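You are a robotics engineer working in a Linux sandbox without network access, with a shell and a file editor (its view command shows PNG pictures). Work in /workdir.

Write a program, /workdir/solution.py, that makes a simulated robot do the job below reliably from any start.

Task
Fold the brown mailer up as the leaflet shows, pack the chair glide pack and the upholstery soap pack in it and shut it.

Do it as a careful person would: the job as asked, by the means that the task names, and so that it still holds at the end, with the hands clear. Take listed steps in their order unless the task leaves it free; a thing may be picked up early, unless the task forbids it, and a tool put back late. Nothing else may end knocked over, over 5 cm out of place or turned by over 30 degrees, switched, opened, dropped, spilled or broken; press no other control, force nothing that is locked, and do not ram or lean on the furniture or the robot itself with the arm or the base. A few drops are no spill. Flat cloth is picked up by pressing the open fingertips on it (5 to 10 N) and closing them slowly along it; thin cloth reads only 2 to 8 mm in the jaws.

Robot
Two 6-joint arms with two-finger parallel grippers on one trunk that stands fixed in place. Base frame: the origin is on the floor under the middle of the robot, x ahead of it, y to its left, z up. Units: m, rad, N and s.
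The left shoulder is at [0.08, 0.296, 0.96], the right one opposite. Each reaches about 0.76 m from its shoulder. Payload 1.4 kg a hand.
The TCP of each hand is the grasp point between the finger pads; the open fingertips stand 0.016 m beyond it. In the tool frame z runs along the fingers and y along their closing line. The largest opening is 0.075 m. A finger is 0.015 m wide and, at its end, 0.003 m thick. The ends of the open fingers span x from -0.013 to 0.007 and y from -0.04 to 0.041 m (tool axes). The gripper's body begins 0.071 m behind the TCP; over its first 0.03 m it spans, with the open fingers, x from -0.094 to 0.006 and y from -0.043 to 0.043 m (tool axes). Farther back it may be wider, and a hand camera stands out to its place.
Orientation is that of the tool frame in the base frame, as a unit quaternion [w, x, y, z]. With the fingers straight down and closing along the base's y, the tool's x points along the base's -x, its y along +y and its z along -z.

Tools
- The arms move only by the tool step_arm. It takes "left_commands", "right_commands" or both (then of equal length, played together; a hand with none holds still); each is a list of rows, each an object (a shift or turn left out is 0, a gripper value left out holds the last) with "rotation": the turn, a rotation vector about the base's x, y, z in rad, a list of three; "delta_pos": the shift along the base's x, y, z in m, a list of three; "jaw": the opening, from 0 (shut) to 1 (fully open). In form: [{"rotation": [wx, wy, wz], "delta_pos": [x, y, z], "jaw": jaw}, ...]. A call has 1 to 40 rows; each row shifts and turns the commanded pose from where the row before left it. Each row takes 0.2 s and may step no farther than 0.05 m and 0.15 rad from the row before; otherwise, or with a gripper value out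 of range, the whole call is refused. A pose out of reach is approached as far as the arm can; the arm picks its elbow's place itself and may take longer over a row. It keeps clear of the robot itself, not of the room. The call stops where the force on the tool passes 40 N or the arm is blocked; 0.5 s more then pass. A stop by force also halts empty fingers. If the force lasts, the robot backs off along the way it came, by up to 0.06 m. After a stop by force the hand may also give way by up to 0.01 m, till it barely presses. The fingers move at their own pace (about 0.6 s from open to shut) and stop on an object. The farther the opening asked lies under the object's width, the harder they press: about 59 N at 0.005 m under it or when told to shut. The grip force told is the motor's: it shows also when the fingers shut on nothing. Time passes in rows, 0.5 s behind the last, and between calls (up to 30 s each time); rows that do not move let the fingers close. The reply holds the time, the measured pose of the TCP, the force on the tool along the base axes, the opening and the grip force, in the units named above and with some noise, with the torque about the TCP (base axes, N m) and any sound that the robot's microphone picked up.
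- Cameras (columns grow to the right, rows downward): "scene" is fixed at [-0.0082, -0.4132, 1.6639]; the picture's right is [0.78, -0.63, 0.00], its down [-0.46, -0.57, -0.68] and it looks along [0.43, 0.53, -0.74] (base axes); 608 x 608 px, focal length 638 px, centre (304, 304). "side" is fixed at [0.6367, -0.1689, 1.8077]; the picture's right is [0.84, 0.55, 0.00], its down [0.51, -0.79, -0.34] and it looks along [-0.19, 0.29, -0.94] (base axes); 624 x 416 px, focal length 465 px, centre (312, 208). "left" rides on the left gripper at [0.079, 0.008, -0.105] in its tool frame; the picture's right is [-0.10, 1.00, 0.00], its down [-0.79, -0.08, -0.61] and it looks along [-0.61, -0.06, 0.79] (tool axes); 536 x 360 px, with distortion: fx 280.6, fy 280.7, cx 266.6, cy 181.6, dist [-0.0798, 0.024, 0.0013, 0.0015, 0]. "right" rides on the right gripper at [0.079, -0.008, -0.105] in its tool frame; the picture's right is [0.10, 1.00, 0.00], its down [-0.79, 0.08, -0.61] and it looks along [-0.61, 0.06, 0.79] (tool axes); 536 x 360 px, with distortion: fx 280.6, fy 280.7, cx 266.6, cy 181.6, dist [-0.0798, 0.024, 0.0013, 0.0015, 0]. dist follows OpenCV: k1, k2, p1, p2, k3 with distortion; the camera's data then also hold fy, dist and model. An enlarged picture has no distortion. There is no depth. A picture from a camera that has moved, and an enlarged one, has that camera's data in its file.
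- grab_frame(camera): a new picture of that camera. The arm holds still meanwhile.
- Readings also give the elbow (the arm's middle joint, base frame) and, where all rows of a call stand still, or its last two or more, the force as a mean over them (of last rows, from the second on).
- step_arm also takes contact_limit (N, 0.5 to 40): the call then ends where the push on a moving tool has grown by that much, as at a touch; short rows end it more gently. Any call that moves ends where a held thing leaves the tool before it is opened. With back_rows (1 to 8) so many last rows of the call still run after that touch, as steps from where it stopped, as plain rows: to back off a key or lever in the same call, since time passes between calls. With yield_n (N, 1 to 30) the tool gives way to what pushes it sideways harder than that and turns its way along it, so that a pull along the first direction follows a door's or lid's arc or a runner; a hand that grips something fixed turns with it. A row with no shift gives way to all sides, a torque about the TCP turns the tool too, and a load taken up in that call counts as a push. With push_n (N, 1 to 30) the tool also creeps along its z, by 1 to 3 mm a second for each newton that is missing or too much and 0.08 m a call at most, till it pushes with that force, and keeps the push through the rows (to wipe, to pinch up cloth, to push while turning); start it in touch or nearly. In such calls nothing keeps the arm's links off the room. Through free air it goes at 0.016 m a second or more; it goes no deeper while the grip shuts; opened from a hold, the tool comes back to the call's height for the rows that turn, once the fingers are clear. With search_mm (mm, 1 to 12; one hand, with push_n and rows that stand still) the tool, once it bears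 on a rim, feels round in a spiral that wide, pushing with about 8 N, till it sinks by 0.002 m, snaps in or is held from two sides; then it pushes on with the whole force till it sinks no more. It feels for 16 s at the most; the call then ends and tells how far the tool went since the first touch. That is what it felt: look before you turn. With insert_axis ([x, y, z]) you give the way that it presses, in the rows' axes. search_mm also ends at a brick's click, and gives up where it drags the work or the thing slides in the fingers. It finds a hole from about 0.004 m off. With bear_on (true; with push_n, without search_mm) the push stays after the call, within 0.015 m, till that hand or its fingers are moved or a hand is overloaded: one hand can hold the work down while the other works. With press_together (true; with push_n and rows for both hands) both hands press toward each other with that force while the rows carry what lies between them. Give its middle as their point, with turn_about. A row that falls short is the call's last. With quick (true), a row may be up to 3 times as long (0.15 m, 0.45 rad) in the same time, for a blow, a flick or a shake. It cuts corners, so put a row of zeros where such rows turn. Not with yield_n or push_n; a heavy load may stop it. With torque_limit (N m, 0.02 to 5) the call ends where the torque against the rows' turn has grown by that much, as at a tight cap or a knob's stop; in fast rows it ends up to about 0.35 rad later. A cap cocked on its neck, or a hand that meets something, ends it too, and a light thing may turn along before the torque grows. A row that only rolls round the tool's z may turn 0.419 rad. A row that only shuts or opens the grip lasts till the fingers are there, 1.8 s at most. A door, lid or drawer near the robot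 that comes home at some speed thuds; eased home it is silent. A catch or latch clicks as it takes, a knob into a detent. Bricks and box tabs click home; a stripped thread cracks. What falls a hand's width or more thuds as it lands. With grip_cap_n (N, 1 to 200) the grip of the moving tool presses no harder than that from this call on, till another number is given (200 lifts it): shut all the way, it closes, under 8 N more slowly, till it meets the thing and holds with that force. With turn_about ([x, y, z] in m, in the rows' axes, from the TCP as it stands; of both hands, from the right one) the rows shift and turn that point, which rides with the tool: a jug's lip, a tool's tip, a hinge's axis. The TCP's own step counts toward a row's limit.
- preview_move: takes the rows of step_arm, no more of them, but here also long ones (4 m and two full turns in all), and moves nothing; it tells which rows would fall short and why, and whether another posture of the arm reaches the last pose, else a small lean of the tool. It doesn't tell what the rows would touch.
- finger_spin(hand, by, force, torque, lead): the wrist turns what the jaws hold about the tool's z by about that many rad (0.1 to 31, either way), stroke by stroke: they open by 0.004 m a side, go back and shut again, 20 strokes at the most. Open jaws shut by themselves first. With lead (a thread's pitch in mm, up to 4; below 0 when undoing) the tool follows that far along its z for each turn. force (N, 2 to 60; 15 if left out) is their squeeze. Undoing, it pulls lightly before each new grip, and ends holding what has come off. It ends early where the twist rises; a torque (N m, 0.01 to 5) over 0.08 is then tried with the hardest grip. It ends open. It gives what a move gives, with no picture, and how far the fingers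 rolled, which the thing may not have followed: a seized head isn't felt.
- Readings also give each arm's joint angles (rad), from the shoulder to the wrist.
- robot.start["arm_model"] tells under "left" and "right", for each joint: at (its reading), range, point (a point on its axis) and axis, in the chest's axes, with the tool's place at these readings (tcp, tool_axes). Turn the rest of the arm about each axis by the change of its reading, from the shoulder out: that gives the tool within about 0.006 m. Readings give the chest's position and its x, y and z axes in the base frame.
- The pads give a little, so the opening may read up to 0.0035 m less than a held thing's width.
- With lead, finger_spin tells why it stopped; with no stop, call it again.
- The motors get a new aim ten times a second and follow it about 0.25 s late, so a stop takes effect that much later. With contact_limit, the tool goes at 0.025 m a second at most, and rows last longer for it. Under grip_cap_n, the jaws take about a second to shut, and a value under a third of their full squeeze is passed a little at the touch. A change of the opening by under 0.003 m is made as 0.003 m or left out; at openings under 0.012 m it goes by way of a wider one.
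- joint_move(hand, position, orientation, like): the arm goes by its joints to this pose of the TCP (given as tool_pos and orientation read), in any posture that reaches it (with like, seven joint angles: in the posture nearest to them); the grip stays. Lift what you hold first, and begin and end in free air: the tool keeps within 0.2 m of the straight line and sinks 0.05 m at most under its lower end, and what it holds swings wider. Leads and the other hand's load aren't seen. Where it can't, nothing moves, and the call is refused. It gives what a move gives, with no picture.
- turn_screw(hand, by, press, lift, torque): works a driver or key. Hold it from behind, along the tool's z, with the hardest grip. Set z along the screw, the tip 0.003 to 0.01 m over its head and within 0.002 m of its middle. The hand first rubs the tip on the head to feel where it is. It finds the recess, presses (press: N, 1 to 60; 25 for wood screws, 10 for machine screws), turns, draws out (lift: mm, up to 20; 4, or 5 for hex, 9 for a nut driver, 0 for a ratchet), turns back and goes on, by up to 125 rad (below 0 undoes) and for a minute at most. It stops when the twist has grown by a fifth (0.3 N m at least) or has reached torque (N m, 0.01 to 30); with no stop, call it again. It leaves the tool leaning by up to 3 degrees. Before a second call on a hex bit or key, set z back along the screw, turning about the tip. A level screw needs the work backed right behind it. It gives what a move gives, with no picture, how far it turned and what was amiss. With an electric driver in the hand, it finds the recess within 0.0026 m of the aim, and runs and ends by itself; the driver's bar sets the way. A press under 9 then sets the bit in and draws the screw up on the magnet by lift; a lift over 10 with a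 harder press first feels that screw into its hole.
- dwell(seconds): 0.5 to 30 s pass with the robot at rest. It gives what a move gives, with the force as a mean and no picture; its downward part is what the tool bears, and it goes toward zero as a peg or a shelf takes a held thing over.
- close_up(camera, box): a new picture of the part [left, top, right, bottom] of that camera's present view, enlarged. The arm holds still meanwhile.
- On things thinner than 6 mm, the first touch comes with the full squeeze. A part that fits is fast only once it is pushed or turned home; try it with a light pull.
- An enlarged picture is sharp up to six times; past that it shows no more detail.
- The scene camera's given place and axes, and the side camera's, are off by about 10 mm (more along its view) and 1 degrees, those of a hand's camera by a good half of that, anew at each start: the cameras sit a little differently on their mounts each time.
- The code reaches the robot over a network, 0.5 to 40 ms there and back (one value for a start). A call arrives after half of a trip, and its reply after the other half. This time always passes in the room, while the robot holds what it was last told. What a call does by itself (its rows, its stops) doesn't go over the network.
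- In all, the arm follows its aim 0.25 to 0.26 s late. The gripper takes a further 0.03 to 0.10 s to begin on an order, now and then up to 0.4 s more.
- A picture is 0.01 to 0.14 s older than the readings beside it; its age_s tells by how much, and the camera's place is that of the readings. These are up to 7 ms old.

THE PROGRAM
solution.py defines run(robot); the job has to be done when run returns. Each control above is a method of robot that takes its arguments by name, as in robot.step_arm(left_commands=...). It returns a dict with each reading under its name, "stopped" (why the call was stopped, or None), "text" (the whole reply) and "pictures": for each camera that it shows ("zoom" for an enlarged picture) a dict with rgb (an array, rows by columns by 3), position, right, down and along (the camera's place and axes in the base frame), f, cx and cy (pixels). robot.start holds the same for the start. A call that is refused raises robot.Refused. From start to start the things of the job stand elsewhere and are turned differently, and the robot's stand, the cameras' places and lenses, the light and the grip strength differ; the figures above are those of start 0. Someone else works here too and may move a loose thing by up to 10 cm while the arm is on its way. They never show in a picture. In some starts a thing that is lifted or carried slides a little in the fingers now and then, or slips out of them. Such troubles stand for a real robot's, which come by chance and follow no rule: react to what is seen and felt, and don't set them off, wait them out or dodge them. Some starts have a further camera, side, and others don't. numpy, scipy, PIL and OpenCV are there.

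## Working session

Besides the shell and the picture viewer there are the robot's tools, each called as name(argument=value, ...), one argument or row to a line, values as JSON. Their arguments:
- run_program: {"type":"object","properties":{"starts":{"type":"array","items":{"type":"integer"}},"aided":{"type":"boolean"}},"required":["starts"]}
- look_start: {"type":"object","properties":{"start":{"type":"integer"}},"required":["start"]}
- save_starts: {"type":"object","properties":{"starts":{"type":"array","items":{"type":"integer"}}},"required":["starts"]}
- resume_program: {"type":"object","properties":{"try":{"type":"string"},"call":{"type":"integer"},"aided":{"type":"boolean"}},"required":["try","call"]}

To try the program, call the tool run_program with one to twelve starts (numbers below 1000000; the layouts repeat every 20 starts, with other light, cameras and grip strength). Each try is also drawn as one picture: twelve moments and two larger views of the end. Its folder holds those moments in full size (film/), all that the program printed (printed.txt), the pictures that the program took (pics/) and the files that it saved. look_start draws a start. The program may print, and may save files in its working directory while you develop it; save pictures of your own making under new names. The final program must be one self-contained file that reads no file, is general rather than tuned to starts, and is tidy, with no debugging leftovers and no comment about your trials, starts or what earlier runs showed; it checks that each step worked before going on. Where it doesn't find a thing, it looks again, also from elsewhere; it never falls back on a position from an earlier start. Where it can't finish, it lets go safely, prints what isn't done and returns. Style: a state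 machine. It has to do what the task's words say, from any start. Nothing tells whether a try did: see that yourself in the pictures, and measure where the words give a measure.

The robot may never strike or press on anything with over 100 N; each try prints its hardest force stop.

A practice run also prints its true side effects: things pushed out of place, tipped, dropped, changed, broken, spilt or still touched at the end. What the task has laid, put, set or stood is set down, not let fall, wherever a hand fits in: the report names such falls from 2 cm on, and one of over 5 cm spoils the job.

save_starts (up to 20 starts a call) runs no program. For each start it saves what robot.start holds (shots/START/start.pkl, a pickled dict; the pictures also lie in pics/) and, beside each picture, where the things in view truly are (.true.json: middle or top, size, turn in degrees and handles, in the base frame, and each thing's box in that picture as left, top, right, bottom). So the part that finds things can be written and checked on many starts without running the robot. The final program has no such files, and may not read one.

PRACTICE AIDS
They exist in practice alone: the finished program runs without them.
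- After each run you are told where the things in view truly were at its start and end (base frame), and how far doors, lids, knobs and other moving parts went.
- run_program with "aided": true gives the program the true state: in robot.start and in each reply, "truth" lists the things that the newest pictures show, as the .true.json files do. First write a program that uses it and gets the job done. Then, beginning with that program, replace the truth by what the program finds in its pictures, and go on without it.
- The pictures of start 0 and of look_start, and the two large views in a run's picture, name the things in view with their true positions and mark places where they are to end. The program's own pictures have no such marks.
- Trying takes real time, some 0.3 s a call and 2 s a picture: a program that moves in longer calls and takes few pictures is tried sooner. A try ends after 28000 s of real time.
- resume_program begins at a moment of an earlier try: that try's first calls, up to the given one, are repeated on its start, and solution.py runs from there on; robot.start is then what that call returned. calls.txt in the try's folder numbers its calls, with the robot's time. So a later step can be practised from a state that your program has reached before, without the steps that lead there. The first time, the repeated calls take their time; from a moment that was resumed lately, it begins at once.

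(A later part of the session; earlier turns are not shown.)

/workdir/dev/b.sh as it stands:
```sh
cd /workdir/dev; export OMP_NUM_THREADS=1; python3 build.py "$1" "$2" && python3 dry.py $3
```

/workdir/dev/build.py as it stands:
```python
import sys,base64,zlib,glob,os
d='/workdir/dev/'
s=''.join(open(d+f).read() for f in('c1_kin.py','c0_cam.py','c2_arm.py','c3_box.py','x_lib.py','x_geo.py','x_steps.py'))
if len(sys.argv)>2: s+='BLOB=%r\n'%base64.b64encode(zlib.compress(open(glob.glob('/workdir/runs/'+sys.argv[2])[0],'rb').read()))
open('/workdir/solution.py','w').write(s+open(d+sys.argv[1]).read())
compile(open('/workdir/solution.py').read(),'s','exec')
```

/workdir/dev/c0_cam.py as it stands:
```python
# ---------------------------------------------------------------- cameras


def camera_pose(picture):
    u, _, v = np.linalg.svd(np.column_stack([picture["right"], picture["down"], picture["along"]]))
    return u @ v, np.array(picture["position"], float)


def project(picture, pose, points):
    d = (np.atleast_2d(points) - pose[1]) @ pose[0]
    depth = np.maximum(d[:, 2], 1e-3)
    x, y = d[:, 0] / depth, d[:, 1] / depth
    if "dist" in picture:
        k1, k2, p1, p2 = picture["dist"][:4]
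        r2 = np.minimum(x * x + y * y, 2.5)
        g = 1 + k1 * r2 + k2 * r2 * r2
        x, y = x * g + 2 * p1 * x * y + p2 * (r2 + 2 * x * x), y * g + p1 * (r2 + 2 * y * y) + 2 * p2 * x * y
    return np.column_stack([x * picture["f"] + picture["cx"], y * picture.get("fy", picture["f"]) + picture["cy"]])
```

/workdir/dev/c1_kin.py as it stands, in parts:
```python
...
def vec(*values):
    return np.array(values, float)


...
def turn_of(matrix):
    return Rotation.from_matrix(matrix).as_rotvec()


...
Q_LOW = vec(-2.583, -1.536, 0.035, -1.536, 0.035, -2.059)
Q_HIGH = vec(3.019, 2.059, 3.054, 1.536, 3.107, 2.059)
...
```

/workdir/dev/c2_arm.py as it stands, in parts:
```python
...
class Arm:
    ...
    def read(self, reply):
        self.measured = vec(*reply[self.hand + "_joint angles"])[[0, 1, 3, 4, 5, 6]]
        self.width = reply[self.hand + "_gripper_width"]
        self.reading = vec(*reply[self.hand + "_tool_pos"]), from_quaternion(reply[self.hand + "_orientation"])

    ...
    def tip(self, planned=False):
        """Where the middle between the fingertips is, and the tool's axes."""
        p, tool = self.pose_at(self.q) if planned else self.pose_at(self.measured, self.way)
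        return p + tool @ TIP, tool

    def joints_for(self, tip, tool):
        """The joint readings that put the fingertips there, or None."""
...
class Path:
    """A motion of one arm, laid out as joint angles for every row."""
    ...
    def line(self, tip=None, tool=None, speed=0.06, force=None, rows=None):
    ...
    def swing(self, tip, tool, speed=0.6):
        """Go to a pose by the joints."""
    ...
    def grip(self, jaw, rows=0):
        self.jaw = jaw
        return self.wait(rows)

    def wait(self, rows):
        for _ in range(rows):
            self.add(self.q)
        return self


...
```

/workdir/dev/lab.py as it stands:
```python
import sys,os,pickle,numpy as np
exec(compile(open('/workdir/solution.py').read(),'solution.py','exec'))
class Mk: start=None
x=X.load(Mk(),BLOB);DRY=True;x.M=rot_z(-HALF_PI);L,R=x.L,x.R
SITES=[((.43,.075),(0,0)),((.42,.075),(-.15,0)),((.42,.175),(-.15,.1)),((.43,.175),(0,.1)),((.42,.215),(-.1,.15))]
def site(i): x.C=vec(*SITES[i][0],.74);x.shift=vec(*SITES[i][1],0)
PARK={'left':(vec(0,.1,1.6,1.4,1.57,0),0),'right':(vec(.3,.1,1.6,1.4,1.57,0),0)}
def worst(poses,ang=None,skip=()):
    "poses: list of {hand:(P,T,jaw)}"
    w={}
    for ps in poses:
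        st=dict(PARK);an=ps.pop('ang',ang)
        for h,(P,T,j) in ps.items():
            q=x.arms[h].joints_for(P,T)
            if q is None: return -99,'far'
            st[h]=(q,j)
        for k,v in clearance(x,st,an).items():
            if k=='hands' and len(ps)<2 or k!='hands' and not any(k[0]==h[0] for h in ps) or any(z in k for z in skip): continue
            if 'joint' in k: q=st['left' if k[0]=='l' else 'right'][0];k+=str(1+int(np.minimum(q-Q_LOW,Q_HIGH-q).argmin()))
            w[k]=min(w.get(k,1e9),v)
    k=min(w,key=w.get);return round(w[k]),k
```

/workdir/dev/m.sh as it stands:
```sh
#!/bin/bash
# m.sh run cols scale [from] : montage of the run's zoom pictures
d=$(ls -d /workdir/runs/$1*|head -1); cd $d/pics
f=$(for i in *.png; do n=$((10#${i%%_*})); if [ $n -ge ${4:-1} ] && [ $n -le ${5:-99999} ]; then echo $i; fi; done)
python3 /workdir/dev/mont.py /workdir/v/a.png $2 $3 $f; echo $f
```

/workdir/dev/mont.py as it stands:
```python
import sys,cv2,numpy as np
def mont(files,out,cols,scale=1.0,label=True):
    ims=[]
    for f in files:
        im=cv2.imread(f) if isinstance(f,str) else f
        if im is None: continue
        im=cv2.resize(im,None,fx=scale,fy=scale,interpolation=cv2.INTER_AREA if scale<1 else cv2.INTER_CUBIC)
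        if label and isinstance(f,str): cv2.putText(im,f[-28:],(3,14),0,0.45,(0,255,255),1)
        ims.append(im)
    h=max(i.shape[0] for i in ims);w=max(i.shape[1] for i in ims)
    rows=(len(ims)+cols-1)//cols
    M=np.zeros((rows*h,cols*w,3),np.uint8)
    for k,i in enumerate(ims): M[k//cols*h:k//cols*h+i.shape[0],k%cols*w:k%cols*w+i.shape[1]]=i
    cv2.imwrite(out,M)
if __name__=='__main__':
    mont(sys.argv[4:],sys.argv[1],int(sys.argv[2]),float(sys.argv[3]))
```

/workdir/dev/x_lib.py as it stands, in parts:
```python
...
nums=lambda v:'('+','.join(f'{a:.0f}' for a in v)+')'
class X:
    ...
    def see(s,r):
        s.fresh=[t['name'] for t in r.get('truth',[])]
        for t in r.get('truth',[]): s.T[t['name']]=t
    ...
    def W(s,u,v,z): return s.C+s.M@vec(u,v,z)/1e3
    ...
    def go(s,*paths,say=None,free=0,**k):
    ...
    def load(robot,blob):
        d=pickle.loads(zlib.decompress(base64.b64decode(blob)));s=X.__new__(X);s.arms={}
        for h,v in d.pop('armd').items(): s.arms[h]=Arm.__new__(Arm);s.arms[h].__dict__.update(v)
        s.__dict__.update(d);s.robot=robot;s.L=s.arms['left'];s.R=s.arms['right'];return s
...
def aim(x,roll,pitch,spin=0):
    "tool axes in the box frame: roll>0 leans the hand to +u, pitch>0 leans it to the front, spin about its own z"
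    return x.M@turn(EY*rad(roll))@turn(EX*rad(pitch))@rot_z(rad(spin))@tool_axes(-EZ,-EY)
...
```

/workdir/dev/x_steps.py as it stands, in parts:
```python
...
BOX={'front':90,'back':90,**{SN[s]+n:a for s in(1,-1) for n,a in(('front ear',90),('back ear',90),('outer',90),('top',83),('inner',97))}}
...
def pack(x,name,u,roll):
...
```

resume_program(
  try="056_start9",
  call=291,
  aided=true,
)

```text
start 9: the program ran to its end; ended at 865 s after 25 calls; force stops 0; side effects: none; picture: runs/062_start9/film.png
truly, at the start (base frame, m): brown mailer middle [0.471, 0.198, 0.742], turned -90.0 degrees; chair glide pack middle [0.703, -0.254, 0.749], turned -159.0 degrees; brown mailer inside top [0.475, 0.198, 0.743], turned -90.0 degrees; upholstery soap pack middle [0.686, -0.116, 0.749], turned -6.0 degrees; green cloth middle [0.403, 0.527, 0.763], its own corners [[0.314, 0.554, 0.742], [0.399, 0.488, 0.741], [0.333, 0.481, 0.747], [0.495, 0.652, 0.745]], 22% lying open; brown mailer left front ear middle [0.385, 0.313, 0.742], turned to -0.0 degrees (shut 90.0, open 0.0); brown mailer left inner wall middle [0.472, 0.392, 0.741], turned to 0.0 degrees (shut 90.0, open 0.0); white tray middle [0.435, -0.235, 0.752], turned -90.0 degrees; brown mailer left wall top middle [0.471, 0.357, 0.742], turned to 0.0 degrees (shut 90.0, open 0.0); teal lint roller middle [0.55, 0.455, 0.832], turned -90.0 degrees; brown mailer left outer wall middle [0.471, 0.323, 0.742], turned to -0.0 degrees (shut 90.0, open 0.0); sticky roll middle [0.55, 0.555, 0.79], turned -90.0 degrees; brown mailer front wall middle [0.383, 0.198, 0.742], turned to 0.0 degrees (shut 90.0, open 0.0); brown mailer left back ear middle [0.558, 0.312, 0.742], turned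 to 0.0 degrees (shut 90.0, open 0.0); clear cover middle [0.635, 0.525, 0.8], turned -90.0 degrees
truly, at the end (base frame, m): brown mailer middle [0.432, 0.065, 0.741], turned -92.0 degrees; chair glide pack middle [0.438, 0.104, 0.752], turned 178.0 degrees; brown mailer inside top [0.436, 0.065, 0.743], turned -92.0 degrees; upholstery soap pack middle [0.433, 0.041, 0.752], turned -2.0 degrees; brown mailer left lid wing middle [0.491, 0.168, 0.86], turned to 7.6 degrees (shut 90.0, open 0.0); brown mailer right lid wing middle [0.486, -0.042, 0.86], turned to -0.5 degrees (shut 90.0, open 0.0); brown mailer left wall top middle [0.435, 0.156, 0.805], turned to 82.2 degrees (shut 90.0, open 0.0); brown mailer right wall top middle [0.428, -0.025, 0.805], turned to 83.7 degrees (shut 90.0, open 0.0); brown mailer left outer wall middle [0.435, 0.159, 0.773], turned to 89.6 degrees (shut 90.0, open 0.0); brown mailer right outer wall middle [0.428, -0.028, 0.773], turned to 89.6 degrees (shut 90.0, open 0.0); brown mailer left inner wall middle [0.435, 0.152, 0.774], turned to 97.1 degrees (shut 90.0, open 0.0); brown mailer right inner wall middle [0.428, -0.021, 0.774], turned to 95.6 degrees (shut 90.0, open 0.0); brown mailer left back ear middle [0.467, 0.154, 0.772], turned to 89.5 degrees (shut 90.0, open 0.0); brown mailer right back ear middle [0.46, -0.026, 0.772], turned to 89.5 degrees (shut 90.0, open 0.0); white tray middle [0.435, -0.235, 0.752], turned -90.0 degrees; brown mailer lid middle [0.49, 0.063, 0.859], turned to -0.8 degrees (shut 90.0, open 0.0)
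truly, parts that move: brown mailer left front ear turns from 90 (shut) to 0 (open) degrees: -0 at the start, -0 to -0 on the way, -0 at the end; brown mailer left inner wall turns from 90 (shut) to 0 (open) degrees: 0 at the start, 0 to 97.1 on the way, 97.1 at the end; brown mailer left wall top turns from 90 (shut) to 0 (open) degrees: 0 at the start, 0 to 82.2 on the way, 82.2 at the end; brown mailer left outer wall turns from 90 (shut) to 0 (open) degrees: -0 at the start, -0 to 89.6 on the way, 89.6 at the end; brown mailer front wall turns from 90 (shut) to 0 (open) degrees: 0 at the start, 0 to 91 on the way, 90.8 at the end; brown mailer left back ear turns from 90 (shut) to 0 (open) degrees: 0 at the start, 0 to 89.5 on the way, 89.5 at the end; brown mailer left lid wing turns from 90 (shut) to 0 (open) degrees: 7.6 at the start, 7.6 to 7.6 on the way, 7.6 at the end; brown mailer right lid wing turns from 90 (shut) to 0 (open) degrees: -0.5 at the start, -0.5 to -0.5 on the way, -0.5 at the end
chair glide pack 36 0 0.09
above r (306,284,69) d(-2,-2,2) f(-0,-0,-1) 
at r (306,284,8) d(-2,-1,1) f(-0,-0,-0) 
shut r (308,285,8) d(0,-0,1) f(-0,-0,-0) 
0.0487
lifted r (308,283,63) d(-0,-3,-4) f(-0,0,-0) 
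over r (-37,-2,91) d(0,-2,-2) f(-0,-0,0) 
down r (-38,4,16) d(-1,-1,1) f(-0,0,-2) 
   ! right hand out of reach, approached as far as the arm can row 1 (row 1: the arm can't take that pose from this posture; short by 0.0 m and 0.07 rad)
open r (-38,5,17) d(-1,0,3) f(-1,0,-3) 
out r (222,-19,120) d(-3,1,0) f(2,-2,-2) 
[-39.2   5.6  12. ] 178.0 0
upholstery soap pack 39 0 0.06
above r (172,263,68) d(-0,-1,1) f(3,-5,-6) 
at r (171,263,10) d(-1,-1,3) f(3,-5,-4) 
shut r (172,265,9) d(0,0,2) f(2,-5,-3) 
0.0447
lifted r (176,261,60) d(3,-4,-7) f(2,-5,-5) 
over r (26,-1,84) d(-1,-2,-4) f(3,-3,-2) 
down r (25,4,11) d(-2,-1,2) f(3,-3,-4) 
   ! right hand out of reach, approached as far as the arm can row 1 (row 1: the arm can't take that pose from this posture; short by 0.0 m and 0.07 rad)
open r (25,5,12) d(-2,-0,3) f(2,-3,-5) 
out r (221,-18,121) d(-4,2,1) f(4,-4,-4) 
[23.9  2.8 12. ] -2.0 0
saved packed
```

```bash
cd /workdir/runs/062_start9; tail -26 calls.txt | cut -c1-260; cd /workdir; grep -l "out of reach" runs/*/printed.txt; cd dev; ./m.sh 062 3 0.6; cat > /tmp/q.py <<'E'
exec(open('/workdir/dev/lab.py').read())
x.C=vec(.432,.065,.74)
for u,ro,pi in((-37,12,33),(27,0,36)): print(R.joints_for(x.W(u,5,13),aim(x,ro,pi)))
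print(Q_LOW,Q_HIGH)
E
python3 /tmp/q.py
```

```text
291 802.9 s dwell
292 802.9 s grab_frame
293 806.9 s step_arm
294 809.3 s step_arm
295 812.6 s step_arm
296 814.8 s step_arm
297 814.9 s grab_frame
298 822.6 s step_arm
299 822.6 s close_up
300 825.8 s step_arm
301 827.6 s step_arm
302 832.2 s step_arm
303 832.2 s close_up
304 837.6 s step_arm
305 840.0 s step_arm
306 843.1 s step_arm
307 845.3 s step_arm
308 845.3 s grab_frame
309 852.5 s step_arm
310 852.5 s close_up
311 855.8 s step_arm
312 857.1 s step_arm
313 861.3 s step_arm
314 861.4 s close_up
315 864.0 s step_arm
316 865.0 s dwell
runs/002_start15/printed.txt
runs/025_start9/printed.txt
runs/046_start9/printed.txt
runs/062_start9/printed.txt
360_side.png 365_right.png 367_zoom.png 371_zoom.png 377_right.png 379_zoom.png 383_zoom.png
[0.8947 0.8962 1.4637 0.2003 1.9129 0.8649]
[0.8721 0.8203 1.5971 0.2338 2.0592 0.7604]
[-2.583 -1.536  0.035 -1.536  0.035 -2.059] [3.019 2.059 3.054 1.536 3.107 2.059]
```

View /workdir/v/a.png

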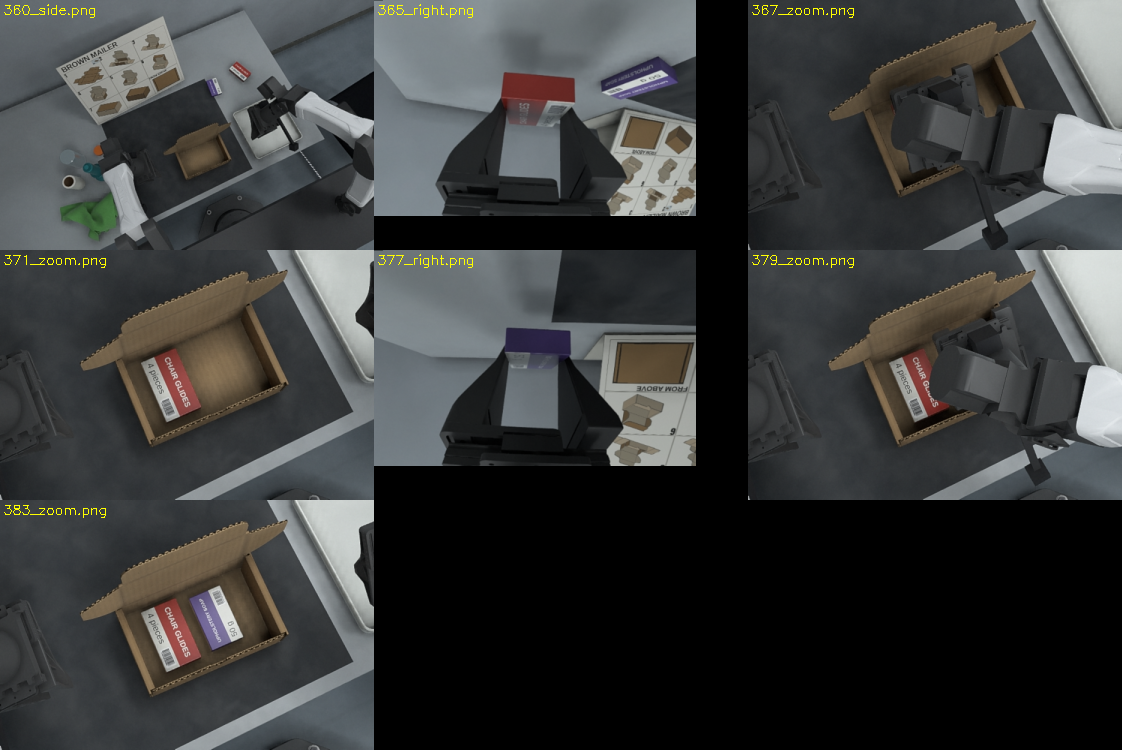

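```bash
cd /workdir; for r in 025 046; do grep -B2 -A3 "out of reach" runs/$r*/printed.txt | cut -c1-230; echo; done; python3 - <<'E'
import pickle
s=pickle.load(open('/workdir/shots/9/start.pkl','rb'));print(s.keys());print(s['text'][:1500])
E
```

```text
hold l [28.2 79.8 -0.9] d[-1.8 -5.2 -3.9] F[-3.6, -0.1, 19.2] 
   ! right hand out of reach, approached as far as the arm can row 9 (row 9: the arm would meet the other arm; short by 0.016 m and 0.052 rad)
R r [110.8 -94.9  69.6] d[55.8 22.5 17.5] 
45,4,3 in r [119.2 -69.7  24.8] d[64.2 38.7 12.8] 
   up r [111.2 -62.4  47.7] d[56.2 46.  29.7] 
--
   up r [116.  -52.6  49.7] d[61.  55.8 31.7] 
35,5,2 in r [115.3 -59.5  29.9] d[60.3 47.2 20.2] 
   ! right hand out of reach, approached as far as the arm can row 5 (row 5: the arm would meet the other arm; short by 0.009 m and 0.017 rad)
   up r [110.2 -53.2  39.1] d[55.2 53.5 23.4] 


squeeze l (-78,8,55) d(12,8,35) f(4,13,-24) box[7.  0.4 1. ] y0 t0 lfe=102 lbe=90 lt=10 li=122
w 0.0191
   ! left hand out of reach, approached as far as the arm can row 1 (row 1: the arm can't take that pose from this posture; short by 0.0 m and 0.052 rad)
UNFINISHED short box[7.  0.4 1. ] y0 t0 F=90 B=64 lfe=100 rfe=1 lbe=88 lo=87 lt=31 rt=44 li=94 ri=6 lw=9

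dict_keys(['stopped', 'text', 'time_s', 'left_tool_pos', 'left_orientation', 'left_wrist_force', 'left_ft_torque', 'left_gripper_width', 'left_finger_force', 'left_joint angles', 'left_elbow', 'right_tool_pos', 'right_orientation', 'right_wrist_force', 'right_ft_torque', 'right_gripper_width', 'right_finger_force', 'right_joint angles', 'right_elbow', 'chest position', 'chest axes', 'pictures', 'arm_model'])
time_s: 0.0
left_tool_pos: [0.2497, 0.4786, 0.9906]
left_orientation: [-0.003, -0.004, 1.0, 0.003]
left_wrist_force: [0.0, -0.1, -0.2]
left_ft_torque: [0.01, -0.02, 0.01]
left_gripper_width: 0.0751
left_finger_force: 0.2
left_joint angles: [-0.649, 0.087, 0.0, 1.693, 1.365, 1.58, -0.641]
left_elbow: [0.094, 0.326, 1.223]
right_tool_pos: [0.3427, -0.5018, 0.9537]
right_orientation: [0.003, 0.007, 1.0, -0.007]
right_wrist_force: [0.0, -0.3, 0.3]
right_ft_torque: [-0.03, 0.01, -0.02]
right_gripper_width: 0.0751
right_finger_force: 0.0
right_joint angles: [-0.552, 0.426, 0.0, 1.408, 1.295, 1.58, -0.538]
right_elbow: [0.1701, -0.3681, 1.2001]
chest position: [0.0, -0.0001, 0.96]
chest axes: [[1.0, -0.0004, 0.0], [0.0004, 1.0, 0.0], [0.0, 0.0, 1.0]]
```

```bash
cd /workdir/dev; cat > e34.py <<'E'
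@guarded
def run(x,L,R):
    x.ang=dict(BOX);x.see(x.robot.grab_frame(camera='side'));go=x.go
    def g(*p,say=None,**k):
        r=go(*p,**k);a=p[0].arm
        if say in('over','down','open','out'): print(say,nums((a.q-a.measured)*1e3),'rot',nums(turn_of(a.told[1]@a.reading[1].T)*1e3),'true',nums(turn_of(a.tip()[1]@a.reading[1].T)*1e3),'pos',nums((a.told[0]-a.reading[0])*1e3))
        if say=='open': print([l[:200] for l in r['text'].splitlines() if 'left' not in l and 'chest' not in l and 'right_' not in l])
        return r
    x.go=g;x.shot=lambda*a:0
    pack(x,'chair glide pack',-37,12)
    x.go(Path(R).grip(0,6));x.go(Path(R).grip(.7,6),say='open');x.go(Path(R).line(x.W(200,0,150)).wait(2),say='out')
    x.go(Path(R).swing(x.W(27,5,120),aim(x,0,36)).wait(2),say='over');x.go(Path(R).grip(0,6));x.go(Path(R).grip(.7,6),say='open')
E
./b.sh e34.py '056*/right.state' | head -1
```

```text
dry ok 39 s
```

resume_program(
  try="056_start9",
  call=291,
  aided=true,
)

```text
start 9: the program ran to its end; ended at 848 s after 16 calls; force stops 0; side effects: none; picture: runs/063_start9/film.png
truly, at the start (base frame, m): brown mailer middle [0.471, 0.198, 0.742], turned -90.0 degrees; chair glide pack middle [0.703, -0.254, 0.749], turned -159.0 degrees; brown mailer inside top [0.475, 0.198, 0.743], turned -90.0 degrees; upholstery soap pack middle [0.686, -0.116, 0.749], turned -6.0 degrees; green cloth middle [0.403, 0.527, 0.763], its own corners [[0.314, 0.554, 0.742], [0.399, 0.488, 0.741], [0.333, 0.481, 0.747], [0.495, 0.652, 0.745]], 22% lying open; brown mailer left front ear middle [0.385, 0.313, 0.742], turned to -0.0 degrees (shut 90.0, open 0.0); brown mailer left inner wall middle [0.472, 0.392, 0.741], turned to 0.0 degrees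 (shut 90.0, open 0.0); white tray middle [0.435, -0.235, 0.752], turned -90.0 degrees; brown mailer left wall top middle [0.471, 0.357, 0.742], turned to 0.0 degrees (shut 90.0, open 0.0); teal lint roller middle [0.55, 0.455, 0.832], turned -90.0 degrees; brown mailer left outer wall middle [0.471, 0.323, 0.742], turned to -0.0 degrees (shut 90.0, open 0.0); sticky roll middle [0.55, 0.555, 0.79], turned -90.0 degrees; brown mailer front wall middle [0.383, 0.198, 0.742], turned to 0.0 degrees (shut 90.0, open 0.0); brown mailer left back ear middle [0.558, 0.312, 0.742], turned to 0.0 degrees (shut 90.0, open 0.0); clear cover middle [0.635, 0.525, 0.8], turned -90.0 degrees
truly, at the end (base frame, m): brown mailer middle [0.431, 0.065, 0.741], turned -92.0 degrees; chair glide pack middle [0.438, 0.104, 0.752], turned 178.0 degrees; brown mailer inside top [0.435, 0.065, 0.743], turned -92.0 degrees; upholstery soap pack middle [0.686, -0.116, 0.749], turned -6.0 degrees; brown mailer lid middle [0.49, 0.063, 0.859], turned to -0.8 degrees (shut 90.0, open 0.0); brown mailer right wall top middle [0.428, -0.025, 0.805], turned to 83.7 degrees (shut 90.0, open 0.0); brown mailer tuck flap middle [0.492, 0.063, 0.942], turned to -0.0 degrees (shut 90.0, open 0.0); brown mailer right lid wing middle [0.486, -0.042, 0.86], turned to -0.5 degrees (shut 90.0, open 0.0); brown mailer right inner wall middle [0.428, -0.021, 0.774], turned to 95.7 degrees (shut 90.0, open 0.0); brown mailer front wall middle [0.375, 0.068, 0.773], turned to 90.9 degrees (shut 90.0, open 0.0); brown mailer right outer wall middle [0.427, -0.028, 0.773], turned to 89.6 degrees (shut 90.0, open 0.0); brown mailer left lid wing middle [0.491, 0.168, 0.86], turned to 7.6 degrees (shut 90.0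, open 0.0); brown mailer back wall middle [0.488, 0.063, 0.773], turned to 89.4 degrees (shut 90.0, open 0.0); brown mailer right back ear middle [0.459, -0.026, 0.772], turned to 89.5 degrees (shut 90.0, open 0.0); brown mailer left wall top middle [0.435, 0.155, 0.805], turned to 82.2 degrees (shut 90.0, open 0.0); brown mailer left inner wall middle [0.435, 0.152, 0.774], turned to 97.1 degrees (shut 90.0, open 0.0)
truly, parts that move: brown mailer left front ear turns from 90 (shut) to 0 (open) degrees: -0 at the start, -0 to -0 on the way, -0 at the end; brown mailer left inner wall turns from 90 (shut) to 0 (open) degrees: 0 at the start, 0 to 97.1 on the way, 97.1 at the end; brown mailer left wall top turns from 90 (shut) to 0 (open) degrees: 0 at the start, 0 to 82.2 on the way, 82.2 at the end; brown mailer left outer wall turns from 90 (shut) to 0 (open) degrees: -0 at the start, -0 to 89.6 on the way, 89.6 at the end; brown mailer front wall turns from 90 (shut) to 0 (open) degrees: 0 at the start, 0 to 91 on the way, 90.9 at the end; brown mailer left back ear turns from 90 (shut) to 0 (open) degrees: 0 at the start, 0 to 89.5 on the way, 89.5 at the end; brown mailer left lid wing turns from 90 (shut) to 0 (open) degrees: 7.6 at the start, 7.6 to 7.6 on the way, 7.6 at the end; brown mailer right lid wing turns from 90 (shut) to 0 (open) degrees: -0.5 at the start, -0.5 to -0.5 on the way, -0.5 at the end
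chair glide pack 36 0 0.09
0.0487
over (-4,-2,-5,3,-2,-1) rot (-9,1,-14) true (-29,48,8) pos (3,0,-3)
down (-3,1,0,-5,-4,-1) rot (-48,46,10) true (-25,46,7) pos (-8,-13,-25)
   ! right hand out of reach, approached as far as the arm can row 1 (row 1: the arm can't take that pose from this posture; short by 0.0 m and 0.07 rad)
open (-3,3,2,-5,-6,-1) rot (-49,50,10) true (-24,46,6) pos (-9,-14,-27)
['time_s: 827.1', "right hand out of reach, approached as far as the arm can: row 1 (row 1: the arm can't take that pose from this posture; short by 0.0 m and 0.07 rad)", "right joints allow a turn about the tool's z of: [1.047, -2.967]"]
out (6,30,-66,97,16,-23) rot (-42,28,23) true (-0,56,9) pos (1,-2,5)
[-39.2   5.6  12. ] 178.0 0
open (7,32,-68,99,26,-15) rot (-42,27,12) true (2,56,10) pos (1,-3,5)
['time_s: 838.0', "right joints allow a turn about the tool's z of: [1.571, -2.618]"]
out (4,38,-80,99,14,-21) rot (-53,53,-1) true (-2,60,11) pos (4,1,2)
over (-3,48,-106,125,-2,7) rot (-59,43,-19) true (-26,49,8) pos (2,0,-3)
open (-3,47,-104,124,-7,1) rot (-60,48,-15) true (-26,50,4) pos (1,-0,-3)
['time_s: 848.3', "right joints allow a turn about the tool's z of: [1.222, -2.967]"]
```

```bash
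cd /workdir/dev; export OMP_NUM_THREADS=1; cat rect.py; python3 rect.py; cat > /tmp/q.py <<'E'
import json,glob,numpy as np
for n in range(20):
    T={}
    for f in glob.glob(f'/workdir/shots/{n}/pics/*.true.json'):
        for t in json.load(open(f))['things']: T[t['name']]=t
    m=T['brown mailer'];print(n,m['centre'][:2],m['yaw'],{k[:11]:t['centre'][:2] for k,t in T.items() if 'mailer' not in k and 'pack' not in k})
E
python3 /tmp/q.py; ls /workdir/v
```

```text
import pickle,cv2,numpy as np,sys
g={};exec(open('/workdir/dev/c1_kin.py').read()+open('/workdir/dev/c0_cam.py').read(),g);globals().update(g)
ims=[]
xs=np.arange(.85,.1,-.003);ys=np.arange(.68,-.38,-.003);Xg,Yg=np.meshgrid(xs,ys,indexing='ij')
for n in range(20):
    s=pickle.load(open(f'/workdir/shots/{n}/start.pkl','rb'));c=s['pictures'].get('side',s['pictures']['scene']) if len(sys.argv)<2 else s['pictures'][sys.argv[1]]
    u=project(c,camera_pose(c),np.c_[Xg.ravel(),Yg.ravel(),np.full(Xg.size,.74)]).reshape(*Xg.shape,2).astype('f4')
    im=cv2.remap(c['rgb'][...,::-1].copy(),u[...,0],u[...,1],1);im=np.clip(im*(120/np.median(im[im>0])),0,255).astype('u1')
    for x in(.2,.4,.6):
        for y in(-.2,0,.2,.4): cv2.circle(im,(int((.68-y)/.003),int((.85-x)/.003)),2,(0,0,255),-1)
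    cv2.putText(im,str(n),(3,18),0,.6,(0,255,255),2);ims.append(im)
cv2.imwrite('/workdir/v/a.png',np.vstack([np.hstack(ims[i:i+4]) for i in range(0,20,4)]))
0 [0.347, 0.242] -117.0 {}
1 [0.411, 0.241] -68.0 {}
2 [0.246, 0.178] -94.0 {}
3 [0.337, 0.144] -59.0 {}
4 [0.264, 0.28] -92.0 {}
5 [0.246, 0.151] -70.0 {}
6 [0.311, 0.258] -100.0 {'white tray': [0.285, -0.135]}
7 [0.466, 0.191] -80.0 {}
8 [0.298, 0.15] -83.0 {}
9 [0.471, 0.198] -90.0 {'green cloth': [0.403, 0.527], 'white tray': [0.435, -0.235], 'teal lint r': [0.55, 0.455], 'sticky roll': [0.55, 0.555], 'clear cover': [0.635, 0.525]}
10 [0.357, 0.26] -91.0 {}
11 [0.389, 0.154] -112.0 {}
12 [0.314, 0.168] -96.0 {}
13 [0.3, 0.205] -87.0 {}
14 [0.314, 0.233] -125.0 {}
15 [0.37, 0.292] -54.0 {}
16 [0.298, 0.176] -76.0 {'white tray': [0.285, -0.235]}
17 [0.331, 0.293] -73.0 {}
18 [0.347, 0.141] -60.0 {}
19 [0.32, 0.158] -70.0 {}
a.png
b.png
rect.png
```

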